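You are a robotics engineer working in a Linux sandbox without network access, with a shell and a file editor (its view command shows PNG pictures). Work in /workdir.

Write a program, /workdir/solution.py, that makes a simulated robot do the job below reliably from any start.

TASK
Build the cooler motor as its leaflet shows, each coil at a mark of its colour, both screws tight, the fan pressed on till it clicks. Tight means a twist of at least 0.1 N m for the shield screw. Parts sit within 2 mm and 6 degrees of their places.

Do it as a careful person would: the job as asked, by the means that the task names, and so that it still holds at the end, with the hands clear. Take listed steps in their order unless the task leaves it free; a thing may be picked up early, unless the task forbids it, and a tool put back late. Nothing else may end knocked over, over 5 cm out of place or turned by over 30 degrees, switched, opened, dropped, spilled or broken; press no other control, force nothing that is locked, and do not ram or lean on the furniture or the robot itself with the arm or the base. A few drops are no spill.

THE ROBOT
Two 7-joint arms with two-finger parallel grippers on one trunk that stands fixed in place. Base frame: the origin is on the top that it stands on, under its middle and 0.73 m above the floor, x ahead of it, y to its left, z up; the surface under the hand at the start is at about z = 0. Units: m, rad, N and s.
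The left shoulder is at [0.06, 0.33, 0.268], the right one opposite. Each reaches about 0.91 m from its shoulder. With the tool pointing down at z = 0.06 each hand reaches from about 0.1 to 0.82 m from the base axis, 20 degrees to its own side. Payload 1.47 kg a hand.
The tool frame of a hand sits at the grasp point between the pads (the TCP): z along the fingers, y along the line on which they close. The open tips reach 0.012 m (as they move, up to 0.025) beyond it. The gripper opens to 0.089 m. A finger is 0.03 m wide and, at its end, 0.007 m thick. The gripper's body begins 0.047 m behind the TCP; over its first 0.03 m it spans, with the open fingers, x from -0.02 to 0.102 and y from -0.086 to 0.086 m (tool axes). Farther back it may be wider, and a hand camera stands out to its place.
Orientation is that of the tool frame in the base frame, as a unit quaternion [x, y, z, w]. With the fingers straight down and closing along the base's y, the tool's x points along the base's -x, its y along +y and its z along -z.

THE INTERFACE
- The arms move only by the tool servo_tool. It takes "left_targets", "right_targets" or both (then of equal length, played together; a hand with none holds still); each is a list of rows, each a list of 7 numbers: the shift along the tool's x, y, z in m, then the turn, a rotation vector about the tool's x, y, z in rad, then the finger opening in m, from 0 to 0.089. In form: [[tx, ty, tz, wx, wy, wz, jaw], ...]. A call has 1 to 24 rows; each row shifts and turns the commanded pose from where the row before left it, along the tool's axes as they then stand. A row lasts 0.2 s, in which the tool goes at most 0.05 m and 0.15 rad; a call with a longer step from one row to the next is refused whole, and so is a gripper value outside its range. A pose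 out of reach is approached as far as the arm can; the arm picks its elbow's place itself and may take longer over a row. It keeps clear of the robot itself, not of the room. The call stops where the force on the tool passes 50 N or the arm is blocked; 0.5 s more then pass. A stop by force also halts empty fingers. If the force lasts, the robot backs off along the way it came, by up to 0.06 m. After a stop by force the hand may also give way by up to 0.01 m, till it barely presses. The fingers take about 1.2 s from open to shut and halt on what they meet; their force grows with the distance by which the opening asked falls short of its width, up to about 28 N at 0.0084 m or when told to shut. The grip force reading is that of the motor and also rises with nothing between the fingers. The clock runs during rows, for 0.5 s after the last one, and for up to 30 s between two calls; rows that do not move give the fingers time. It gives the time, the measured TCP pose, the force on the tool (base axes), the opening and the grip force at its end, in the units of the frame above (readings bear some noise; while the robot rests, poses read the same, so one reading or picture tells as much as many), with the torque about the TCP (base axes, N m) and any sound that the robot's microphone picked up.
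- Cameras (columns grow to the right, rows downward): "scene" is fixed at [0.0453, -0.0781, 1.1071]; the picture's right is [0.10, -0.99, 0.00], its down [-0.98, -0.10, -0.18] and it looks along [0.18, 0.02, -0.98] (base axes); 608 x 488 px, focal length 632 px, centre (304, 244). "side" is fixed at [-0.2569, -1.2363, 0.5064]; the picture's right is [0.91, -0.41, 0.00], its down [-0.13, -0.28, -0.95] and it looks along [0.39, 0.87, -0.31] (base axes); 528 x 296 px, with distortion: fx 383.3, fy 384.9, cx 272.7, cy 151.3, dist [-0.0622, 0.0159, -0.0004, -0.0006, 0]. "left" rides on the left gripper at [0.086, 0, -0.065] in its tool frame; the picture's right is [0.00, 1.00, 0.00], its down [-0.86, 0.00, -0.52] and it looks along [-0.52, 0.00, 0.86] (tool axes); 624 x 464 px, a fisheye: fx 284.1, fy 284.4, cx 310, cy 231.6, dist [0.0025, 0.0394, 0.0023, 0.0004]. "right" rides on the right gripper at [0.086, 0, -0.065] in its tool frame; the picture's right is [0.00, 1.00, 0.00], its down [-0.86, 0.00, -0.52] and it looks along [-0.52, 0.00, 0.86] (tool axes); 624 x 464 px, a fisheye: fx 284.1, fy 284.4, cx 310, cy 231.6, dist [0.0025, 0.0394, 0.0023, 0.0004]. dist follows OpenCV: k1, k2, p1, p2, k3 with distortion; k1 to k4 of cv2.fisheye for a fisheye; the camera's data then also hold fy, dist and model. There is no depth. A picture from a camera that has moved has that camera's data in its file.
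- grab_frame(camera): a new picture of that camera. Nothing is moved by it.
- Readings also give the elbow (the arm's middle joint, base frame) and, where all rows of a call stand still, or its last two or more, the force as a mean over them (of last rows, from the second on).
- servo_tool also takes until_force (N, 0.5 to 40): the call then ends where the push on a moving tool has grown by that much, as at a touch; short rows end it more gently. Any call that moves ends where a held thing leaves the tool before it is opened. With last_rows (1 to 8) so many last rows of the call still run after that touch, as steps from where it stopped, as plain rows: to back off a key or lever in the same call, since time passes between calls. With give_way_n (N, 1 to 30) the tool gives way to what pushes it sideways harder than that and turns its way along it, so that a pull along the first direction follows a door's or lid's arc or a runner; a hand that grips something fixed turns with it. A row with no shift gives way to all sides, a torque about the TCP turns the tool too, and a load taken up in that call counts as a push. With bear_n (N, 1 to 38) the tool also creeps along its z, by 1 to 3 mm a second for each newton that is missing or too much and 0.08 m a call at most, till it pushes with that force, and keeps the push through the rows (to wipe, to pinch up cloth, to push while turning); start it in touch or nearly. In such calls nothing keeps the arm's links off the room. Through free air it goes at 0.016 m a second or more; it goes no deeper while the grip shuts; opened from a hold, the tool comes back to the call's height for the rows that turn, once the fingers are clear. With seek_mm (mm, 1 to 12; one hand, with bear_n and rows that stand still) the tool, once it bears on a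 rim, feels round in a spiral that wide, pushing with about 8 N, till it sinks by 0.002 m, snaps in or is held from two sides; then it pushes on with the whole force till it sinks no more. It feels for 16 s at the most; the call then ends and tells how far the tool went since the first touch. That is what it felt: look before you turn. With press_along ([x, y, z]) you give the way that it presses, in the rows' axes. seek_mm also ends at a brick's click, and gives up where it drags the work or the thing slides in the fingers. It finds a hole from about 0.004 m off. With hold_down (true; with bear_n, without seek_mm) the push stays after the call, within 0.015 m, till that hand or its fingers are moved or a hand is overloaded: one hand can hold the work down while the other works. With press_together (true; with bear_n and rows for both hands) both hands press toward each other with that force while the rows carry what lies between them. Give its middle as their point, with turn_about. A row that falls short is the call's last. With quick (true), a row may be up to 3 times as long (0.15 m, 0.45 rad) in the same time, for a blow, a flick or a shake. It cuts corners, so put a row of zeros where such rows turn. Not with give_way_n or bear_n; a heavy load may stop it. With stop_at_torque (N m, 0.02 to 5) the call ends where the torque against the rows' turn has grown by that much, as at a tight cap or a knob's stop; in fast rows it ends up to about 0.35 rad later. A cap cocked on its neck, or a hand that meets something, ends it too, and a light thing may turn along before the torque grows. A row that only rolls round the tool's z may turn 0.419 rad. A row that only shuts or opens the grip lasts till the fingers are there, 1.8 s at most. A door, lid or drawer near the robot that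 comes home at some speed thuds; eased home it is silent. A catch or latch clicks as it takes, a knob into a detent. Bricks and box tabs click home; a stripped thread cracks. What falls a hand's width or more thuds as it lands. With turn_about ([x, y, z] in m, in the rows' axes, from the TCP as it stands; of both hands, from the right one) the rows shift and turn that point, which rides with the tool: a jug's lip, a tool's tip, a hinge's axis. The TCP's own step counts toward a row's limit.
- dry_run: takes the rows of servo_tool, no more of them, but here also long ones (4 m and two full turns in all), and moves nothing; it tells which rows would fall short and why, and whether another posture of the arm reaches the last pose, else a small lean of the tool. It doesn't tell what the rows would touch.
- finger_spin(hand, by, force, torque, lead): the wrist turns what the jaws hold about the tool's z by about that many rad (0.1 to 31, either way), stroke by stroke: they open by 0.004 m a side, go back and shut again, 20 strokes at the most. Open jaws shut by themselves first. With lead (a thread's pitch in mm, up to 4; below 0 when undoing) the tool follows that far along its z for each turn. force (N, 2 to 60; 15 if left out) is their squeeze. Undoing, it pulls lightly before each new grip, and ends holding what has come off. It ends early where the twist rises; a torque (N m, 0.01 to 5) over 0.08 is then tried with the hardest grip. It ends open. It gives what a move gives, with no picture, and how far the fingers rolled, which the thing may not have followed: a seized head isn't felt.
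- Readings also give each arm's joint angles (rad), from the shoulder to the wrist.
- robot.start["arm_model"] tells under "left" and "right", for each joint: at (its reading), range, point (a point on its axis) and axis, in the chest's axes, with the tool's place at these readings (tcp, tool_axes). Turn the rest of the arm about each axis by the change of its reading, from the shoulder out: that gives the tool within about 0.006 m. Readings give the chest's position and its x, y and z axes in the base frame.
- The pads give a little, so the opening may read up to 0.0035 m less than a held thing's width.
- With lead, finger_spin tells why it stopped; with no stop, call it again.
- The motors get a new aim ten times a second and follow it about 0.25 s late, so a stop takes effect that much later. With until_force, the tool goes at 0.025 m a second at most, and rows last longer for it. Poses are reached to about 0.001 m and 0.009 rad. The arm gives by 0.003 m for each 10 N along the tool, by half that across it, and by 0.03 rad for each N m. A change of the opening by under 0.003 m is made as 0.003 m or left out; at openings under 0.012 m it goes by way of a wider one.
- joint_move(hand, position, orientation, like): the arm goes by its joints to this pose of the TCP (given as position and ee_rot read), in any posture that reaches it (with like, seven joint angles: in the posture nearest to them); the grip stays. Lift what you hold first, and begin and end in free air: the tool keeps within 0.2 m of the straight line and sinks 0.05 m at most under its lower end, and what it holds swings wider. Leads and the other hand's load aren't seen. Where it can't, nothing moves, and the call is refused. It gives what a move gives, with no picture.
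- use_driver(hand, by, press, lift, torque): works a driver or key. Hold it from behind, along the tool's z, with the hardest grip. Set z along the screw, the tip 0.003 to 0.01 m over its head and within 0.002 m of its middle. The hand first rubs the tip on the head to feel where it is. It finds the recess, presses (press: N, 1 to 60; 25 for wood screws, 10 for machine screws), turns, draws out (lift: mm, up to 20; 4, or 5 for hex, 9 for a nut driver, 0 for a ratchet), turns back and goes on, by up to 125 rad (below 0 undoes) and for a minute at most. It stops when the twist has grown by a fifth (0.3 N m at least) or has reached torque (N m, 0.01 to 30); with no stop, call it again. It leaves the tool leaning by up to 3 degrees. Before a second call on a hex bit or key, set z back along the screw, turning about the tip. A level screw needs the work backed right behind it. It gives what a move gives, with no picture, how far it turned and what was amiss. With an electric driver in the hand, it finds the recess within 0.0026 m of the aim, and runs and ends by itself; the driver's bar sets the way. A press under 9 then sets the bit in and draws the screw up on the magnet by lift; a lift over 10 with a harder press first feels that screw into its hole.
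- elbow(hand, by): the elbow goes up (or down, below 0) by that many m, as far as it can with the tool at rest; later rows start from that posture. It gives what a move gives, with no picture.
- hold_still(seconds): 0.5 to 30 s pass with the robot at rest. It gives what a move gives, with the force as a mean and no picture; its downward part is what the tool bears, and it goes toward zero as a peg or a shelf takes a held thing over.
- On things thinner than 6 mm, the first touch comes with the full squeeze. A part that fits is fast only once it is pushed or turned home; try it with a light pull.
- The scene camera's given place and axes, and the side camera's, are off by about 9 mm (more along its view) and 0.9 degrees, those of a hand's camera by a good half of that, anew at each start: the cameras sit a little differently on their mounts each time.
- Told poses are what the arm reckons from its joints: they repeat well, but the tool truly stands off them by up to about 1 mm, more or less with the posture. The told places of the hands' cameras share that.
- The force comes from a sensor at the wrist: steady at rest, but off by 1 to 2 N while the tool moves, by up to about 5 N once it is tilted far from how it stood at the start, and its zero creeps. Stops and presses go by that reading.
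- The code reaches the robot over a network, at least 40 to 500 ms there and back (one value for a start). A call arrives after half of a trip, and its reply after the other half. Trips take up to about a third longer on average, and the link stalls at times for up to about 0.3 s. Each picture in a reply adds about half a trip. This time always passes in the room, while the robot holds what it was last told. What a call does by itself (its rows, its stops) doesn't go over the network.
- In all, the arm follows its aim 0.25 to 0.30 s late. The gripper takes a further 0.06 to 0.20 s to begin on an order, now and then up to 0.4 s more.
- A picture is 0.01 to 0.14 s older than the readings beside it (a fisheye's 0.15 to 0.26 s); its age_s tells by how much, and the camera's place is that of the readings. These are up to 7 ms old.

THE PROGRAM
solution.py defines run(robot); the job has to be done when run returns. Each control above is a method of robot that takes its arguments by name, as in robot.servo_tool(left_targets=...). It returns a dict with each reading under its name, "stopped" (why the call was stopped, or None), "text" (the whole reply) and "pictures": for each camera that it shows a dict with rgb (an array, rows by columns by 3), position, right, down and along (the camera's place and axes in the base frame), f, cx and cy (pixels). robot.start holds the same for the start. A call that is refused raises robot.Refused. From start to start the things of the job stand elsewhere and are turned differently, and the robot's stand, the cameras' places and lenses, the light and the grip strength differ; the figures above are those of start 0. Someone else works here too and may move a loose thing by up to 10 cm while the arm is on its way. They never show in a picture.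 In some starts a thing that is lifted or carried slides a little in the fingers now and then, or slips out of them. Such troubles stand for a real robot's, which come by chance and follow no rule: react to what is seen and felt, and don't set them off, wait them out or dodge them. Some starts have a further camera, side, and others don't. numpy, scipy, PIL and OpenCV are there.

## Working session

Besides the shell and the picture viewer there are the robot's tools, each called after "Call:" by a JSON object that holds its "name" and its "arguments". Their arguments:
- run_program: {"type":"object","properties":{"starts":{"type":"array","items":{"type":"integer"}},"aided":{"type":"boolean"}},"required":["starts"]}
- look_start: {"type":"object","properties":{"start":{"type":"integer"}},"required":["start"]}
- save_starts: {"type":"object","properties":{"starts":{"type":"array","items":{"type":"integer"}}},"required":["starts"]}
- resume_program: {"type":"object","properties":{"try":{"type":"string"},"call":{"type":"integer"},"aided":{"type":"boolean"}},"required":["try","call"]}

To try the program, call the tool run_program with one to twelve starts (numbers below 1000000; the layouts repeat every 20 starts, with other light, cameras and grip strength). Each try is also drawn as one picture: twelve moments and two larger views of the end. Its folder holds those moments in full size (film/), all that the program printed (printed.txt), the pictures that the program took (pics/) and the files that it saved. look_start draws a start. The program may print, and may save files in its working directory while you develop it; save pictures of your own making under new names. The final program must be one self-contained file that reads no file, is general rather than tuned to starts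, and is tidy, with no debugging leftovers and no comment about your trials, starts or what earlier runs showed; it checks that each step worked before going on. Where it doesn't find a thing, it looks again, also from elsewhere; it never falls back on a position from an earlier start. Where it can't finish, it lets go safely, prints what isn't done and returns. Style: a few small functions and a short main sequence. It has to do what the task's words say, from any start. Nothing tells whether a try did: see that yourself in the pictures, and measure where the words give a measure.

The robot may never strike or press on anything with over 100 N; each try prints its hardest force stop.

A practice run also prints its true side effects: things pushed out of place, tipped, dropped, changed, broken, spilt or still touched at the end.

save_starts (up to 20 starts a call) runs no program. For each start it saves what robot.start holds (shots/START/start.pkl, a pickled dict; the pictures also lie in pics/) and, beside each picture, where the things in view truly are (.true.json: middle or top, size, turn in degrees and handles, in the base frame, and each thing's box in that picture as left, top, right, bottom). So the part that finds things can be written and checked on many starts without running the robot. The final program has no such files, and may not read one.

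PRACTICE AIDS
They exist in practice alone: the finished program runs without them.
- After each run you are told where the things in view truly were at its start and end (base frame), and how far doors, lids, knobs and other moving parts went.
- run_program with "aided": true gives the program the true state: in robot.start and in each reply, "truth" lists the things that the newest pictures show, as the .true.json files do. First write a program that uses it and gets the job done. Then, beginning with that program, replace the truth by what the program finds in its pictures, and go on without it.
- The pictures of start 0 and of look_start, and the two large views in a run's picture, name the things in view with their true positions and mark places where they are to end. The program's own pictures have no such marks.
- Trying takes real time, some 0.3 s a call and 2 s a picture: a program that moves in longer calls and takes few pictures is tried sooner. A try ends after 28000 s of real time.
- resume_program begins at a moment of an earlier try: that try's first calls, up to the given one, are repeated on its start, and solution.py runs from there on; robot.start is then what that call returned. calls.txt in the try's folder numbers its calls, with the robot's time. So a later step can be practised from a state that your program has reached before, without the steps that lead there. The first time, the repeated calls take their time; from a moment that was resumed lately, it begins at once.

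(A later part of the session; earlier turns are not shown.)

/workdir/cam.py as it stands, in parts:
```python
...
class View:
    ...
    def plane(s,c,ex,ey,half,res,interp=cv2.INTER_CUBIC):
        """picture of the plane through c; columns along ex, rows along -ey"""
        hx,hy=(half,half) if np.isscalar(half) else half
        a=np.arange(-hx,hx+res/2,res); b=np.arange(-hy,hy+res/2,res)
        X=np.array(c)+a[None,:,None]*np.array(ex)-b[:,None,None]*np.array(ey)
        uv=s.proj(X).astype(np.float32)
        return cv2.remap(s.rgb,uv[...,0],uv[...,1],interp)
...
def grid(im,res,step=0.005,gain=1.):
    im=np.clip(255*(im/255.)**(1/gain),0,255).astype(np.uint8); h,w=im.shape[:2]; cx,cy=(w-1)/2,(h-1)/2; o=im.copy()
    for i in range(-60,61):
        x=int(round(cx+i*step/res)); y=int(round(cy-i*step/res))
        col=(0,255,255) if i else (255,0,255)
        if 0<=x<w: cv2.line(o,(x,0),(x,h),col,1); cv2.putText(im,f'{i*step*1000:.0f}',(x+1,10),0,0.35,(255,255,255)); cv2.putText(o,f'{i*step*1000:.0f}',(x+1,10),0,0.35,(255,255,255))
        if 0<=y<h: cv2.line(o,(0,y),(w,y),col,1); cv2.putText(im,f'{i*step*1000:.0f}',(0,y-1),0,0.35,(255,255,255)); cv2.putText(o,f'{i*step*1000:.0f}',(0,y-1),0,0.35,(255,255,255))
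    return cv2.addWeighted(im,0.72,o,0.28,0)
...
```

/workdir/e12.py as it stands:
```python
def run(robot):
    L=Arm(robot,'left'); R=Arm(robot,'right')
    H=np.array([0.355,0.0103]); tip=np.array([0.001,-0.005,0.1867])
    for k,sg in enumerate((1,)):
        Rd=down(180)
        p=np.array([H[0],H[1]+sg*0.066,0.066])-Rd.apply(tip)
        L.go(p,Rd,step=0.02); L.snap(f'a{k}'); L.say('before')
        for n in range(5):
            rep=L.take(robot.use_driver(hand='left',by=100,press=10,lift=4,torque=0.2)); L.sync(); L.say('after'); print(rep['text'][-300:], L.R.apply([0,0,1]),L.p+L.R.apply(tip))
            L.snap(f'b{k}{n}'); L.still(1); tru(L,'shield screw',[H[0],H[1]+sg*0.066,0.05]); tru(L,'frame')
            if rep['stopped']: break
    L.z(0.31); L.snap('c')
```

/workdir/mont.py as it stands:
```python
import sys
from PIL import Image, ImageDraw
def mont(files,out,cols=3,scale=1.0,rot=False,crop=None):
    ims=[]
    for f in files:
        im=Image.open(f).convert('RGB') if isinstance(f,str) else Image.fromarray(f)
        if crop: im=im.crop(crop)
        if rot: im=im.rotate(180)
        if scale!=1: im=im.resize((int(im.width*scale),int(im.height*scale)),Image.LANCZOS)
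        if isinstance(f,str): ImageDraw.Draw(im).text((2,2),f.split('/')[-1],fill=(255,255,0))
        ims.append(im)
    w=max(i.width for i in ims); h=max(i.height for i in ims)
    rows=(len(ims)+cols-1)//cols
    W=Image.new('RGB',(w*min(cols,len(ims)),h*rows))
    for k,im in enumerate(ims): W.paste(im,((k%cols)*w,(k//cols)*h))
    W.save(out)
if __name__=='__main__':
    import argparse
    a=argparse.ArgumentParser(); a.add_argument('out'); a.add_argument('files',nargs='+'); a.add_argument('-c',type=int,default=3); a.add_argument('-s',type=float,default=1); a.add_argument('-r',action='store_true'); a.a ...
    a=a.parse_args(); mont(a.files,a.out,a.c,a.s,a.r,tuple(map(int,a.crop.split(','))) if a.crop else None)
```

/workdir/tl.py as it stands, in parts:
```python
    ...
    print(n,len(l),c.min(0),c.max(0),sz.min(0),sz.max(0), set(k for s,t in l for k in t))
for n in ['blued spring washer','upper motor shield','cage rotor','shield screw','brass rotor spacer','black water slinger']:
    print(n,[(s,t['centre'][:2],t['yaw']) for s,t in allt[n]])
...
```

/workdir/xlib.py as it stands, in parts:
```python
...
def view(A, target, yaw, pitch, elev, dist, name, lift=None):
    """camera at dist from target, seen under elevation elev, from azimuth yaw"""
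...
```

```bash
mkdir -p /workdir/src; cd /workdir; cat > src/a_geometry.py <<'E'
"""Builds the cooler motor of the leaflet with two arms and their hand cameras."""
import itertools
from dataclasses import dataclass, field
from functools import lru_cache

import cv2
import numpy as np
from scipy.optimize import least_squares
from scipy.spatial import ConvexHull
from scipy.spatial.transform import Rotation

MM = 0.001


# ---------------------------------------------------------------- poses (4 x 4) and solids

def pose(axes=np.eye(3), place=(0, 0, 0)):
    matrix = np.eye(4)
    matrix[:3, :3], matrix[:3, 3] = axes, place
    return matrix


def shift(x=0.0, y=0.0, z=0.0):
    return pose(place=(x, y, z))


def turn(axis, degrees):
    return pose(Rotation.from_euler(axis, degrees, degrees=True).as_matrix())


def inverse(at):
    return pose(at[:3, :3].T, -at[:3, :3].T @ at[:3, 3])


def carried(at, points):
    return np.asarray(points) @ at[:3, :3].T + at[:3, 3]


def nudged(at, step):
    """The pose moved by step[:3] and turned about its own origin by step[3:], in base axes."""
    return pose(Rotation.from_rotvec(step[3:]).as_matrix() @ at[:3, :3], at[:3, 3] + step[:3])


def step_between(start, end):
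    return np.r_[end[:3, 3] - start[:3, 3], Rotation.from_matrix(end[:3, :3] @ start[:3, :3].T).as_rotvec()]


def length(vector):
    return float(np.linalg.norm(vector))


def unit(vector):
    return vector / np.linalg.norm(vector, axis=-1, keepdims=True)


def heading(vector):
    return float(np.degrees(np.arctan2(vector[1], vector[0])))


def apart(first, second):
    """The level distance between two poses."""
    return length(first[:2, 3] - second[:2, 3])


class Solid:
    """A convex body of one colour, from its corners in mm."""

    def __init__(self, corners, colour, smooth=False):
        self.corners, self.colour = np.array(corners, float) * MM, colour
        planes = np.unique(ConvexHull(self.corners).equations.round(6), axis=0).astype(np.float32)
        self.normals, self.offsets = planes[:, :3], planes[:, 3]
        self.centre = self.corners.mean(0)
        self.radius = np.linalg.norm(self.corners - self.centre, axis=1).max()
        axis = np.abs(self.normals).argmax(1)
        self.sides = 2 * axis + (self.normals[np.arange(len(axis)), axis] > 0)
        if smooth:
            self.sides[axis < 2] = 0

    def placed(self, at):
        return Solid(carried(at, self.corners) / MM, self.colour)


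def rod(colour, z, radius, top_radius=None, x=0.0, y=0.0):
    """An upright cylinder or cone."""
    count = 16 if radius < 10 else 24 if radius < 30 else 48
    angles = np.arange(count) * 2 * np.pi / count
    return Solid([(x + r * np.cos(a), y + r * np.sin(a), height) for a in angles
                  for r, height in zip((radius, top_radius or radius), z)], colour, smooth=True)


def slab(colour, x, y, z, far_y=None):
    """A box, whose width may change along x."""
    return Solid([(a, b, c) for a, ys in zip(x, (y, far_y or y)) for b in ys for c in z], colour)


def both(half):
    return -half, half


def cast(solids, at, eye, rays):
    """For each unit ray: the distance to the first solid met, and 6 * its index + its side (-1 for none)."""
    eye, rays = carried(inverse(at), eye), (rays @ at[:3, :3]).astype(np.float32)
    depth, face = np.full(len(rays), np.inf, np.float32), np.full(len(rays), -1)
    for index, solid in enumerate(solids):
        towards = (solid.centre - eye).astype(np.float32)
        near = np.flatnonzero(towards @ towards - (rays @ towards) ** 2 < solid.radius ** 2)
        slope = solid.normals @ rays[near].T
        reach = -(solid.offsets + solid.normals @ eye.astype(np.float32))[:, None] / (slope + 1e-12)
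        entering = np.where(slope < 0, reach, -np.inf)
        first = entering.max(0)
        hit = (first > 0) & (first < np.where(slope > 0, reach, np.inf).min(0)) & (first < depth[near])
        depth[near[hit]] = first[hit]
        face[near[hit]] = 6 * index + solid.sides[entering[:, hit].argmax(0)]
    return depth, face


def clearance(solids, at, points, enough=0.03):
    """How far the points keep off the solids, up to `enough`; below 0 where one is inside."""
    points, least = carried(inverse(at), points), enough
    for solid in solids:
        near = points[np.linalg.norm(points - solid.centre, axis=1) < solid.radius + least]
        if len(near):
            least = min(least, float((near @ solid.normals.T + solid.offsets).max(1).min()))
    return least


def skin(solids, spacing):
    """Points all over the solids' surfaces."""
    points = []
    for solid in solids:
        for a, b, c in solid.corners[ConvexHull(solid.corners).simplices]:
            count = int(max(length(b - a), length(c - a), length(c - b)) / spacing) + 2
            u, v = np.mgrid[:count, :count].reshape(2, -1, 1) / (count - 1)
            points.append((a + u * (b - a) + v * (c - a))[(u + v)[:, 0] < 1.001])
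    points = np.concatenate(points)
    return points[np.unique((points / spacing * 1.5).round(), axis=0, return_index=True)[1]]


def finger_reach(gap):
    """How far the fingertips stand beyond the TCP at this opening."""
    return float(np.interp(gap, [0.026, 0.036, 0.05, 0.07, 0.089], [0.025, 0.0244, 0.0226, 0.0186, 0.0124]))


@lru_cache(maxsize=None)
def gripper(gap_mm):
    """The gripper in its tool frame: two tips, two fingers, two links, body, box, wrist, camera."""
    half, tip = gap_mm / 2, finger_reach(gap_mm * MM) / MM
    sides = (1, -1)
    return ([slab("tool", both(15), (s * half, s * (half + 7)), (tip - 11, tip)) for s in sides]
            + [slab("tool", both(15), (s * half, s * (half + 12.5)), (tip - 47, tip - 11)) for s in sides]
            + [Solid([(x, s * y, z) for x in both(13) for y, z in (
                (half + 2, tip - 40), (half + 22, tip - 33), (50 + 0.38 * gap_mm, -42),
                (50 + 0.38 * gap_mm, -68), (8, -68))], "tool") for s in sides]
            + [Solid([(s * x, y, z) for s in sides for y in both(52)
                      for x, z in ((22, -47), (35, -62), (35, -155))], "tool"),
               slab("tool", (-52, -30), both(18), (-112, -75)),
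               rod("tool", (-250, -155), 46),
               slab("tool", (30, 108), both(18), (-110, -47))])


@lru_cache(maxsize=None)
def gripper_skin(gap_mm):
    solids = gripper(gap_mm)
    return np.concatenate([skin(solids[:4], 0.004), skin(solids[4:], 0.012)])
E
cat > src/b_things.py <<'E'


# ---------------------------------------------------------------- the things of the job (sizes in mm)

@dataclass(eq=False)
class Kind:
    """A shape about its own middle, and the ways it can rest: (tilt as a pose, turns to try)."""
    name: str
    solids: list
    stances: list
    key: str
    count: int = 1

    def __post_init__(self):
        self.corners = np.concatenate([solid.corners for solid in self.solids])
        self.radius = np.linalg.norm(self.corners, axis=1).max()
        self.colours = sorted({solid.colour for solid in self.solids})

    def resting(self, tilt, floor=0.0):
        """The tilted shape standing on a floor of that height."""
        return shift(z=floor - carried(tilt, self.corners)[:, 2].min()) @ tilt


def ring(colour, radius, half, bore, bore_colour="black"):
    return [rod(colour, both(half), radius), rod(bore_colour, both(half + 0.02), bore)]


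def coil(tape):
    return [slab("iron", (-12.7, -9.6), both(7.5), both(12)),
            slab("white", (-9.5, -8.1), both(9.7), both(17.5)),
            slab("copper", (-8.1, 7.3), both(9.4), both(18.8), both(12.4)),
            slab(tape, (-5.6, 4.9), both(10.5), both(20), both(12.9)),
            slab("iron", (7.3, 13.3), both(2.9), both(12), both(5.1))]


def around(solid, angles):
    return [solid.placed(turn("z", angle)) for angle in angles]


def turns(step, span=360):
    return range(0, span, step)


UPRIGHT, LYING = np.eye(4), turn("y", 90)
ROUND = [(UPRIGHT, [0]), (LYING, turns(20, 180))]
COIL_STANCES = [(UPRIGHT, turns(15)), (turn("x", 90) @ turn("z", -12.9), turns(15)), (turn("y", -90), turns(15, 180))]
MARK_RADIUS, MARK_HEIGHT, LUG_RADIUS = 0.0527, 0.0422, 0.066

WASHER = Kind("washer", ring("blue", 13, 1, 7.7, "any"), ROUND[:1], "blue")
BEARING = Kind("bearing", [rod("steel", both(4), 13), rod("seal", both(4.01), 11), rod("steel", both(4.02), 6.8),
                           rod("black", both(4.03), 5.2)], ROUND, "seal", 2)
RED_COIL = Kind("red coil", coil("red"), COIL_STANCES, "red", 4)
YELLOW_COIL = Kind("yellow coil", coil("yellow"), COIL_STANCES, "yellow", 4)
ROTOR = Kind("rotor", [rod("grey", (-34.2, -5.2), 22), rod("steel", (-42.2, 26.8), 5), rod("steel", (26.8, 42.2), 4)],
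             [(UPRIGHT, [0]), (turn("y", 28), turns(20)), (LYING, turns(15))], "grey")
SPACER = Kind("spacer", ring("brass", 8, 4.5, 5.2), ROUND, "brass")
SHIELD = Kind("shield", [rod("teal", (-13, 0), 56), rod("teal", (0, 5), 56, 19), rod("teal", (5, 13), 19),
                         rod("black", (13, 13.02), 6)]
              + [solid for y in both(66) for solid in (rod("teal", (-13, -5), 7.5, y=y),
                                                       rod("any", (-5, -4.98), 3.4, y=y))]
              + [slab("teal", both(5), both(66), (-13, -5.05))], [(UPRIGHT, turns(6, 180))], "teal")
SCREW = Kind("screw", [rod("screw", (8, 12), 5.5), rod("screw", (-12, 8), 3)],
             [(turn("y", 81), turns(20)), (turn("y", 180), [0])], "screw", 2)
SLINGER = Kind("slinger", ring("black", 13, 3, 4, "any"), ROUND, "black")
FAN = Kind("fan", [rod("cream", both(10), 12), rod("any", both(10.02), 4.2)]
           + around(slab("cream", (11, 40), both(4), (-9, -2), both(11)), turns(60)),
           [(UPRIGHT, turns(10, 60))], "cream")
DRIVER = Kind("driver", [rod("red", (-102, -85), 14, 16), rod("black", (-85, -55), 16), rod("black", (-55, -23), 16, 12),
                         rod("red", (-23, 0), 14, 12), rod("screw", (0, 102), 3)],
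              [(turn("y", 93.7), turns(5))], "red")
HOUSING = Kind("housing", [rod("teal", (-21, -11), 55)]
               + around(slab("iron", (43.5, 53), both(18), (-11, 21), both(21)), turns(45))
               + [rod("teal", both(21), 7.5, y=y) for y in both(66)]
               + around(slab("red", (50.3, 54.8), both(6.1), (21, 21.2)), turns(90))
               + around(slab("yellow", (50.3, 54.8), both(6.1), (21, 21.2)), (45, 135, 225, 315)),
               [(UPRIGHT, turns(5, 180))], "teal")
BLOCK = Kind("block", [slab("brown", both(20), both(60), both(12.5))], [(UPRIGHT, turns(6, 180))], "brown")
RAIL = Kind("rail", [slab("brown", both(17), both(75), both(5))], [(UPRIGHT, turns(6, 180))], "brown")
LEAFLET = Kind("leaflet", [Solid([(x, y, z) for y in both(210) for x, z in ((-97, -132), (97, -132), (58, 133))],
                                 "card")], [(UPRIGHT, range(-40, 41, 4))], "card")


@dataclass(eq=False)
class Thing:
    kind: Kind
    at: np.ndarray
    score: float = 0.0
    fitted: bool = False

    @property
    def place(self):
        return self.at[:3, 3]
E
cat > src/c_vision.py <<'E'


# ---------------------------------------------------------------- seeing

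class View:
    """A picture of a hand's fisheye camera; `offset` is how the camera truly sits on its mount."""

    def __init__(self, picture, tool, gap, offset):
        self.picture, self.tool, self.gap, self.offset = picture, tool, gap, offset
        self.told = told_pose(picture)
        self.rgb = picture["rgb"].astype(np.float32)
        self.focal, self.middle = np.array([picture["f"], picture["fy"]]), np.array([picture["cx"], picture["cy"]])
        rows, columns = self.rgb.shape[:2]
        rays = self.rays(np.dstack(np.meshgrid(np.arange(columns), np.arange(rows)))[::2, ::2]).reshape(-1, 3)
        free = cast(gripper(round(gap / MM))[:-1], tool, self.eye, rays)[1] < 0
        free &= rays @ self.camera[:3, 2] > np.cos(LENS_ANGLE)
        small = self.rgb[::2, ::2]
        self.free = cv2.resize(cv2.erode(free.reshape(small.shape[:2]).astype(np.uint8), np.ones((5, 5))),
                               (columns, rows), interpolation=cv2.INTER_NEAREST)
        self.wood = wood_colour(small.reshape(-1, 3)[free & (rays[:, 2] < -0.4)])

    @property
    def camera(self):
        return self.told @ nudged(np.eye(4), self.offset)

    @property
    def eye(self):
        return self.camera[:3, 3]

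    def _bent(self, angle):
        return angle * np.polyval([*self.picture["dist"][::-1], 1], angle ** 2)

    def project(self, points):
        local = carried(inverse(self.camera), points)
        side = np.hypot(local[..., 0], local[..., 1]) + 1e-12
        scale = self._bent(np.arctan2(side, local[..., 2])) / side
        return self.middle + self.focal * local[..., :2] * scale[..., None]

    def rays(self, pixels):
        flat = (pixels - self.middle) / self.focal
        side, angles = np.linalg.norm(flat, axis=-1, keepdims=True) + 1e-12, np.linspace(0, 1.6, 400)
        angle = np.interp(side, self._bent(angles), angles)
        return np.concatenate([flat / side * np.sin(angle), np.cos(angle)], -1) @ self.camera[:3, :3].T

    def sample(self, points):
        """The colours at a grid of points, and where the gripper and the picture's rim leave them visible."""
        pixels = self.project(points).astype(np.float32)
        return (cv2.remap(self.rgb, pixels, None, cv2.INTER_LINEAR),
                cv2.remap(self.free, pixels, None, cv2.INTER_NEAREST) > 0)


LENS_ANGLE = 1.08


def told_pose(picture):
    axes = np.array([picture["right"], picture["down"], picture["along"]]).T
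    return pose(Rotation.from_matrix(axes).as_matrix(), picture["position"])


def tints(rgb, wood):
    """Colours as compared with the bench's wood: redness, blueness and brightness, all as logarithms."""
    logs = np.log(np.maximum(rgb, 0) / wood + 0.06)
    return np.stack([logs[..., 0] - logs[..., 1], logs[..., 2] - logs[..., 1], logs.mean(-1)], -1)


def wood_colour(colours):
    """The bench's colour, from pixels of which many show it."""
    red, green, blue = colours.T
    wood = (red > 0.95 * green) & (red < 1.7 * green) & (blue < 0.9 * red) & (blue > 0.45 * green) & (green > 45)
    return np.median(colours[wood] if wood.sum() > 200 else colours, axis=0) + 1e-3


class Patch:
    """A square part of a view, as a pinhole camera would see it that looks straight at a point."""

    def __init__(self, view, centre, radius, size):
        self.eye, self.size = view.eye, size
        along = unit(centre - self.eye)
        right = unit(np.cross(along, view.camera[:3, :3] @ (0.4, 0.9, 0)))
        self.axes = np.array([right, np.cross(along, right), along])
        self.focal = size / 2 * length(centre - self.eye) / radius
        self.rays = self.ray(np.dstack(np.meshgrid(np.arange(size), np.arange(size))))
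        self.rgb, self.free = view.sample(self.eye + self.rays)
        self.wood = view.wood
        self.blur = max(0.6, 0.9 * self.focal / view.focal[0])

    def ray(self, pixels):
        flat = (np.asarray(pixels) - (self.size - 1) / 2) / self.focal
        return unit(flat @ self.axes[:2] + self.axes[2])

    def draw(self, solids, at, margin=0):
        rays = self.rays[margin:self.size - margin, margin:self.size - margin]
        depth, face = cast(solids, at, self.eye, rays.reshape(-1, 3))
        return depth.reshape(rays.shape[:2]), face.reshape(rays.shape[:2])


def blurred(image, sigma):
    return cv2.GaussianBlur(image.astype(np.float32), (0, 0), sigma)


def outline_terms(patch, solids, at, hiding, softness):
    """Least-squares terms that pull the borders of the drawn faces onto those of the picture."""
    depth, face = patch.draw(solids, at)
    free = patch.free.copy()
    for other, other_at in hiding:
        free &= ~(patch.draw(other, other_at)[0] < np.minimum(depth, 9))
    image = np.sqrt(np.maximum(patch.rgb, 0) / patch.wood)
    sigma = np.hypot(patch.blur, softness)
    drawn, slopes = np.zeros_like(image), np.zeros((2, *image.shape), np.float32)
    for number in np.unique(face):
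        soft = blurred(face == number, sigma)
        weight = ((face == number) * free * blurred(face == number, patch.blur) ** 6)[..., None]
        local = blurred(np.dstack([image * weight, weight]), 3 * patch.blur + softness)
        mean = (image * weight).sum((0, 1)) / (weight.sum() + 1e-9)
        colour = (local[..., :3] + 1e-4 * mean) / (local[..., 3:] + 1e-4)
        drawn += soft[..., None] * colour
        slopes += np.array(np.gradient(soft))[::-1, ..., None] * colour
    error = (blurred(image, softness) if softness else image) - drawn
    width = np.ones((2 * int(2 * sigma) + 1,) * 2, np.uint8)
    depth = cv2.erode(np.minimum(depth, 9), width)
    used = (depth < 9) & (cv2.erode(free.astype(np.uint8), width) > 0) & (np.abs(slopes).sum((0, 3)) > 0.005)
    seen = patch.rays[used] * depth[used, None]
    local = seen @ patch.axes.T
    flow = patch.focal / local[:, 2, None, None] * (patch.axes[:2] - (local[:, :2] / local[:, 2:])[..., None] * patch.axes[2])
    flow = np.concatenate([flow, np.cross((seen + patch.eye - at[:3, 3])[:, None], flow)], -1)
    jacobian = -np.einsum("dnc,ndk->nck", slopes[:, used], flow)
    weight = 1 / (0.003 + (error[used] ** 2).sum(1)) / (4 * sigma ** 2)
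    return (np.einsum("n,nck,ncl->kl", weight, jacobian, jacobian),
            np.einsum("n,nck,nc->k", weight, jacobian, error[used]))


def refine(kind, at, views, freedom, hiding=(), axes=np.eye(3)):
    """The pose at which the shape best fits the views. `freedom` is the expected error along and about
    `axes` (mm, degrees); `hiding` lists (solids, pose) that may stand in the way."""
    spread = np.kron(np.eye(2), axes) * np.r_[np.array(freedom[:3]) * MM, np.radians(freedom[3:])]
    size = int(np.clip(2 * kind.radius / 0.0005, 80, 220))
    patches = [Patch(view, at[:3, 3], 1.1 * kind.radius + 0.005, size) for view in views]
    total = np.zeros(6)
    for softness in (2.5, 2.5, 1.5, 1.5, 0.7, 0, 0, 0):
        terms = [outline_terms(patch, kind.solids, nudged(at, spread @ total), hiding, softness) for patch in patches]
        normal, pull = (sum(column) for column in zip(*terms))
        total += 1.3 * np.linalg.solve(spread.T @ normal @ spread + np.eye(6), spread.T @ pull - total)
    return nudged(at, spread @ total)
E
cat > build.sh <<'E'
#!/bin/sh
cd /workdir; cat src/[a-y]_*.py > lib.py
E
chmod +x build.sh; ./build.sh
cat > dev.py <<'E'
from lib import *
import pickle, time
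from mont import mont
np.set_printoptions(precision=4,suppress=True,linewidth=170)
MOUNT=pose(Rotation.from_euler('zxy',[90,0,-31.1],degrees=True).as_matrix(),(0.086,0,-0.0645))
D2={'l':np.array([-.0012,-.0023,.0079,-.0034,.0035,.0039]),'r':np.array([-.0025,-.0034,-.0027,-.007,-.0047,.009])}
def load(f,d):
    pic=pickle.load(open(f if f.endswith('.pkl') else f+'.pkl','rb'))
    return View(pic,told_pose(pic)@inverse(MOUNT),pic['gap'],d)
def overlay(v,kind,at,n=300,pad=1.15,lines=True,gain=1.4,extra=()):
    p=Patch(v,at[:3,3],pad*kind.radius+0.003,n); im=np.clip(255*(np.maximum(p.rgb,0)/255)**(1/gain),0,255).astype(np.uint8)
    if lines:
      for k,a in ((kind,at),*extra):
        _,f=p.draw(k.solids,a); e=(f!=np.roll(f,1,0))|(f!=np.roll(f,1,1)); im[e]=(im[e]*0.4+np.array([0,255,0])*0.6)
      im[~p.free]=im[~p.free]//2+np.array([0,0,70],np.uint8)
    return np.ascontiguousarray(im[::-1,::-1])
def txt(im,s,y=12):
    cv2.putText(im,s,(2,y),0,0.42,(255,255,0),1); return im
KN={'washer':WASHER,'bearing':BEARING,'red pole':RED_COIL,'yellow pole':YELLOW_COIL,'rotor spacer':SPACER,'cage rotor':ROTOR,'motor shield':SHIELD,'shield screw':SCREW,'slinger':SLINGER,'fan':FAN,'screwdriver':DRIVER,'frame':HOUSING,'leaflet':LEAFLET}
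def kind_of(t):
    return next((k for n,k in KN.items() if n in t['name']),None)
def true_pose(t):
    k=kind_of(t); y=t['yaw']
    if k in (SHIELD,HOUSING,LEAFLET): y+=90
    at=shift(*t['centre'])@turn('z',y)
    if k is DRIVER: at=at@k.stances[0][0]
    return at
E
cat > t9.py <<'E'
from dev import *
ims=[]
for n,i in (('pre2',2),('pre3',3),('pre4',4),('pre5',5),('pre7',7),('at5',5),('pre0',0),('pre1',1),('pre10',10),('pre11',11),('pre13',13),('pre12',12)):
    v=load(f'runs/007_start2/{n}',D2['l']); t=v.picture['truth'][i]; k=kind_of(t); a=true_pose(t)
    t0=time.time(); b=refine(k,shift(0.001,-0.001)@a@turn('z',3),[v],(3,3,0.01,0.01,0.01,10)); print(n,t['centre'],t['yaw'],step_between(a,b)*[1000,1000,1000,57,57,57],time.time()-t0,v.wood)
    ims.append(overlay(v,k,b,380))
mont(ims,'v/a.jpg',4)
E
python t9.py
```

```text
pre2 [0.095, 0.012, 0.02] -175.0 [ 0.6483 -0.5439 -0.0008  0.     -0.0004 -1.0017] 0.22453594207763672 [161.001 132.001 100.001]
pre3 [0.315, 0.139, 0.02] 35.0 [ 0.5632 -0.31   -0.0005  0.0002  0.0007  0.2099] 0.21425294876098633 [162.001 135.001 101.001]
pre4 [0.201, 0.061, 0.02] 92.0 [ 0.6804 -0.2081 -0.0008  0.0002  0.0005 -0.4899] 0.2186717987060547 [161.001 134.001 101.001]
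pre5 [0.251, 0.21, 0.02] 17.0 [ 0.7718 -0.7221 -0.0008  0.0006 -0.0003 -0.0779] 0.2113645076751709 [167.001 140.001 105.001]
pre7 [0.255, 0.146, 0.02] -119.0 [ 0.7205  0.2923 -0.0004  0.0012  0.     -1.0129] 0.21906065940856934 [163.001 136.001 102.001]
at5 [0.251, 0.21, 0.02] 17.0 [ 0.9289 -1.364  -0.0045  0.0007 -0.0015  1.0092] 0.20242547988891602 [168.001 138.001 103.001]
pre0 [0.24, -0.172, 0.015] -90.0 [ 0.3241 -0.9443 -0.0005 -0.0004 -0.      2.9811] 0.08568096160888672 [163.001 135.001 101.001]
pre1 [0.24, -0.227, 0.018] -90.0 [ 0.3177 -0.8877 -0.0012 -0.0006 -0.0003  0.6417] 0.11732029914855957 [150.001 125.001  96.001]
pre10 [0.168, -0.107, 0.042] -63.0 [ 0.4618  0.3687 -0.0017  0.001  -0.0005 -0.2471] 0.28379392623901367 [165.001 138.001 104.001]
pre11 [0.227, 0.01, 0.005] 99.0 [-0.0294 -0.8506 -0.0003 -0.0002  0.     17.675 ] 0.07315230369567871 [144.001 118.001  89.001]
pre13 [0.435, 0.175, 0.013] -10.0 [ 0.4425  0.1465 -0.014  -0.0023 -0.0063 -0.2935] 0.9099829196929932 [161.001 133.001 100.001]
pre12 [0.24, -0.283, 0.018] -90.0 [ 0.3258 -1.0721 -0.002  -0.0005 -0.0001 -1.286 ] 0.08748030662536621 [135.001 111.001  87.001]
```

View /workdir/v/a.jpg

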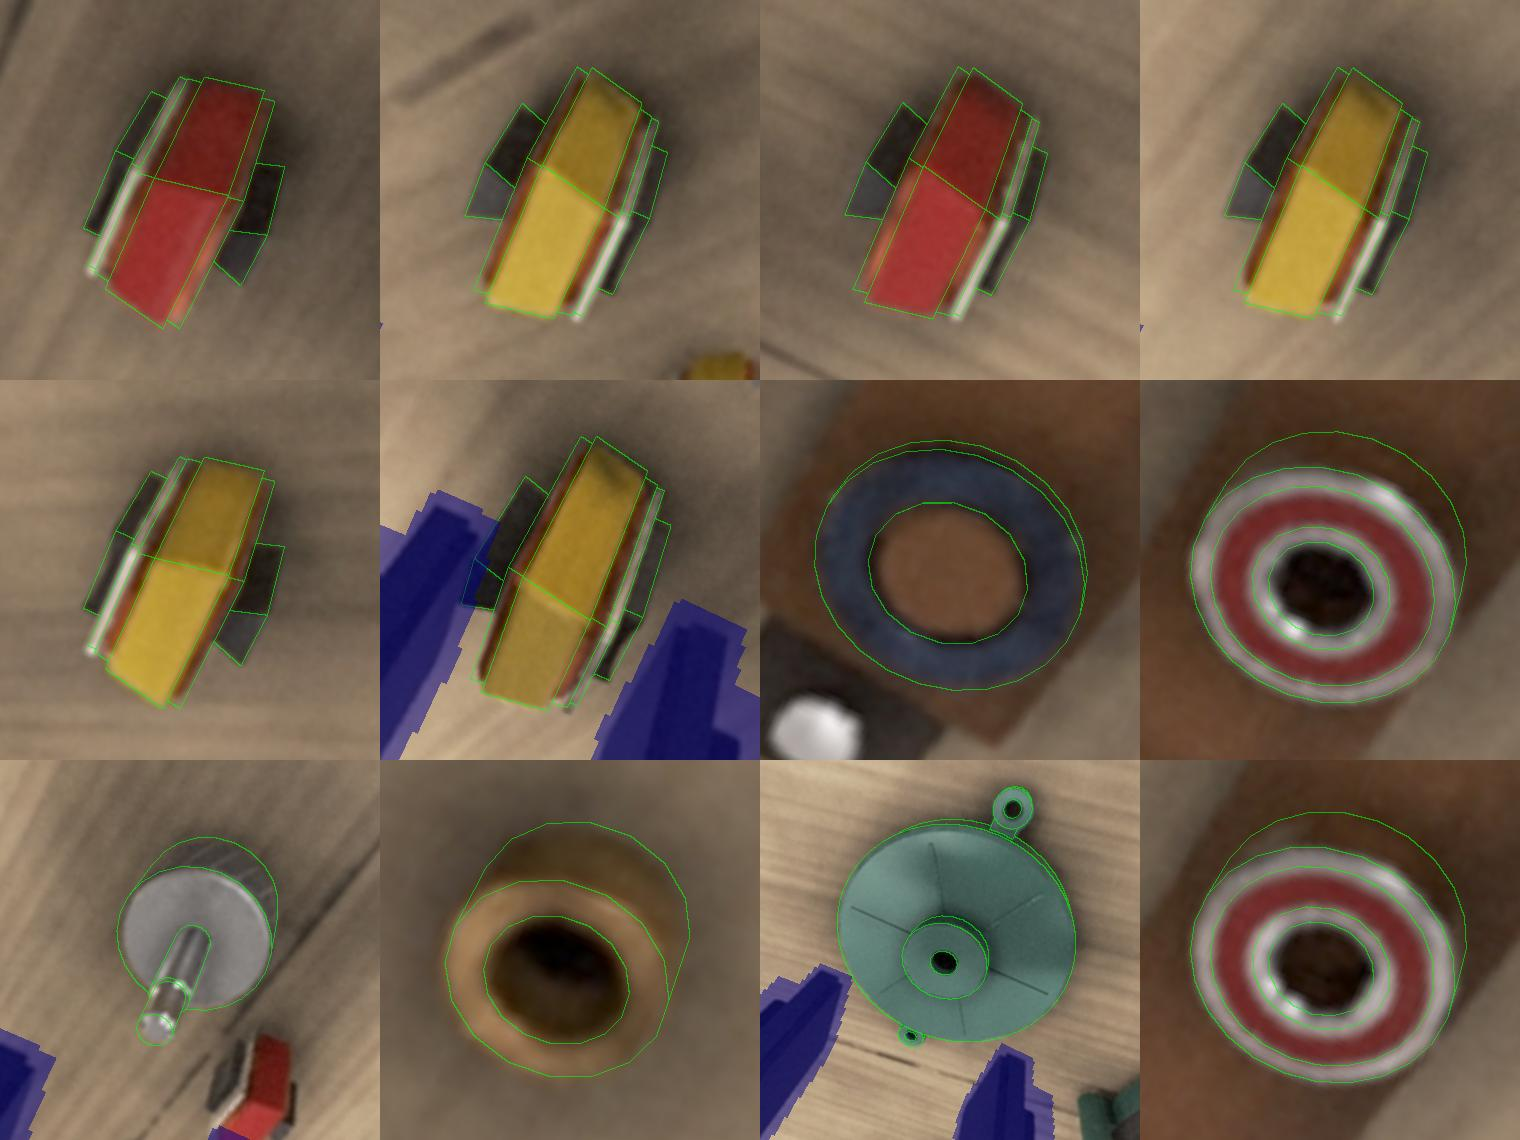

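```bash
cd /workdir
cat > t9.py <<'E'
from dev import *
ims=[]
P=(3,3,0.01,0.01,0.01,10)
def show(f,d,k,a,fr=P,n=500,pad=1.05):
    v=load(f,D2[d]); b=a
    for _ in range(2): b=refine(k,b,[v],fr)
    print(f,k.name,b[:3,3],heading(b[:3,0]),step_between(a,b)*[1000,1000,1000,57,57,57]); ims.append(overlay(v,k,b,n,pad))
show('runs/008_start2/drv2','r',DRIVER,shift(.32,-.261,.011)@turn('z',97)@turn('y',93.7))
show('runs/008_start2/fan','l',FAN,shift(.534,.377,.01)@turn('z',-59))
show('runs/008_start2/lc1','l',HOUSING,shift(.355,.01,.021))
show('runs/008_start2/scr','r',SCREW,shift(.498,-.203,.004)@turn('z',-27)@turn('y',81))
show('runs/008_start2/scr','r',BLOCK,shift(.44,-.235,.0125),(8,8,.01,.01,.01,5))
show('runs/008_start2/drv','r',RAIL,shift(.24,-.227,.005),(8,8,.01,.01,.01,5))
mont(ims,'v/a.jpg',3)
E
python t9.py
```

```text
runs/008_start2/drv2 driver [ 0.319  -0.2623  0.011 ] -83.07417779369317 [-0.9832 -1.3449 -0.0015 -0.0041 -0.0011 -0.0827]
runs/008_start2/fan fan [0.5341 0.3778 0.01  ] -61.532977499637425 [ 0.0841  0.8151 -0.      0.     -0.     -2.5199]
runs/008_start2/lc1 housing [0.3552 0.01   0.021 ] -0.3859015261519657 [ 0.1944 -0.0246 -0.0258 -0.0107 -0.0035 -0.3839]
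runs/008_start2/scr screw [ 0.4982 -0.2021  0.004 ] -28.466124401727303 [ 0.1559  0.9421 -0.0001 -0.0003 -0.0006 -1.4587]
runs/008_start2/scr block [ 0.4413 -0.2336  0.0125] -0.38689135776204453 [ 1.2753  1.4032  0.0005 -0.0006 -0.001  -0.3849]
runs/008_start2/drv rail [ 0.2416 -0.2242  0.005 ] -0.914570658138653 [ 1.5556  2.8099 -0.0009 -0.0005 -0.0001 -0.9098]
```

View /workdir/v/a.jpg

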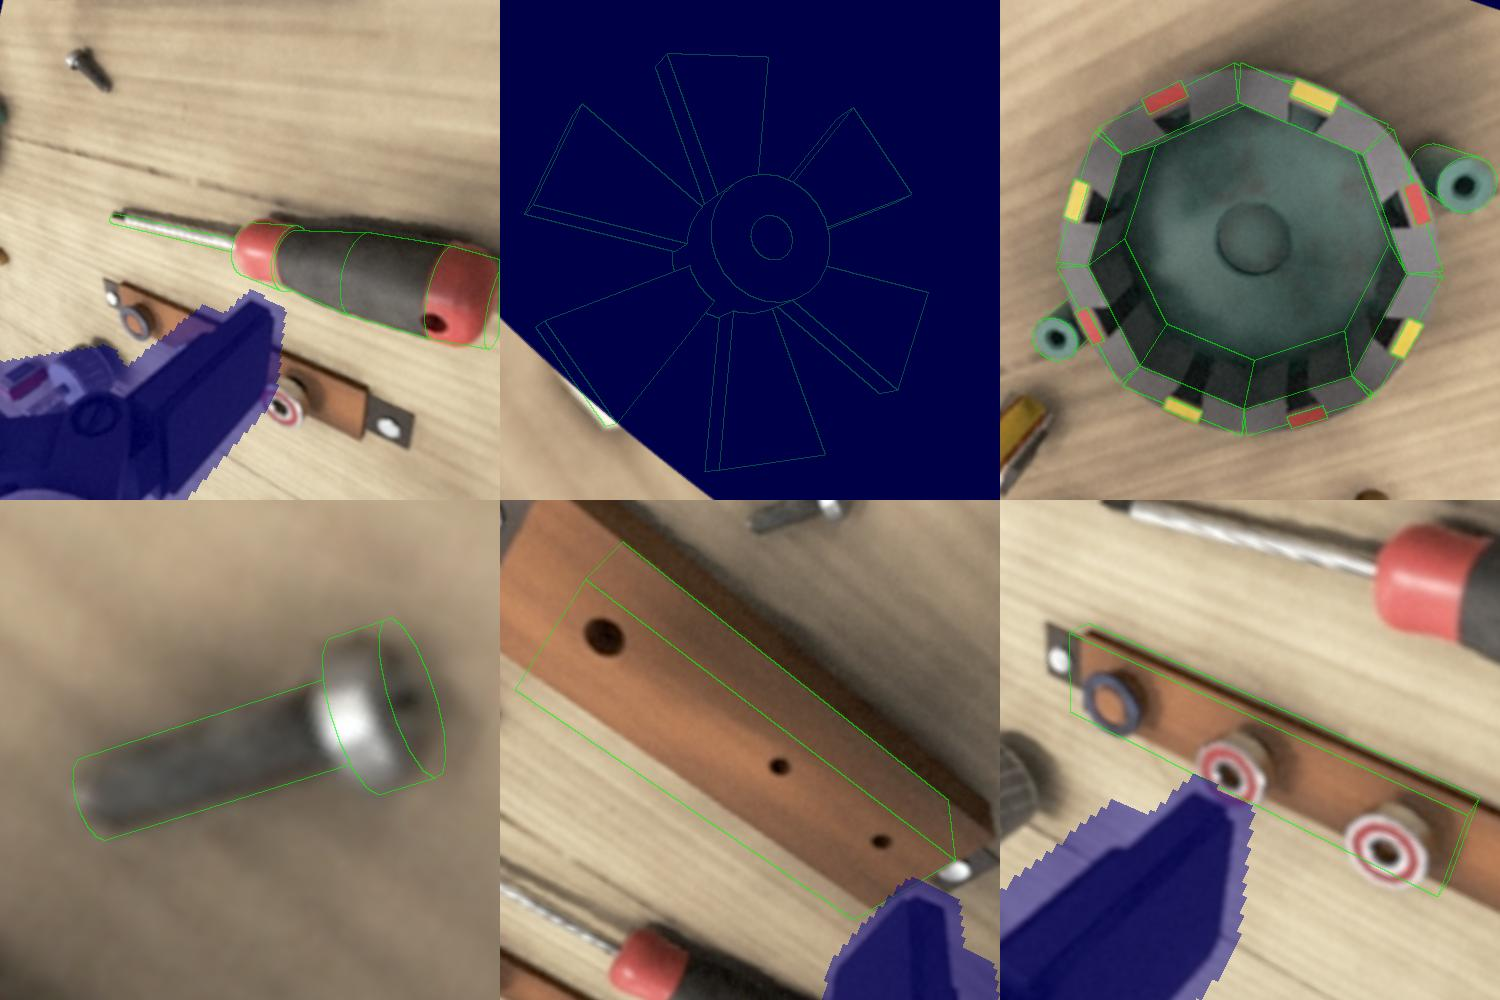

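```bash
cd /workdir; cat > t9.py <<'E'
from dev import *
import cam
def ortho(f,d,c,half,res,ex=(0,1,0),ey=(-1,0,0)):
    v=cam.View(f+'.pkl',D2[d]); return cam.grid(v.plane(c,ex,ey,half,res),res,0.01,1.3)
ims=[ortho('runs/008_start2/scr','r',(.44,-.24,.025),(.11,.04),.0003),ortho('runs/008_start2/rs3','r',(.44,-.24,.025),(.11,.04),.0003),
ortho('runs/013_start2/t4','l',(.24,-.24,.008),(.11,.04),.0003),ortho('runs/008_start2/rs4','r',(.24,-.24,.008),(.11,.04),.0003),
ortho('runs/013_start2/t4','l',(.44,-.24,.025),(.11,.04),.0003),
ortho('runs/013_start2/d0','r',(.32,-.261,.012),(.11,.04),.0003,(np.cos(1.693),np.sin(1.693),-.065),(-np.sin(1.693),np.cos(1.693),0)),
ortho('runs/008_start2/ls1','l',(.534,.377,.006),(.11,.045),.0003),ortho('runs/008_start2/ls1','l',(.534,.377,.02),(.11,.045),.0003)]
mont(ims,'v/a.jpg',2)
E
python t9.py
```

```text
(no output)
```

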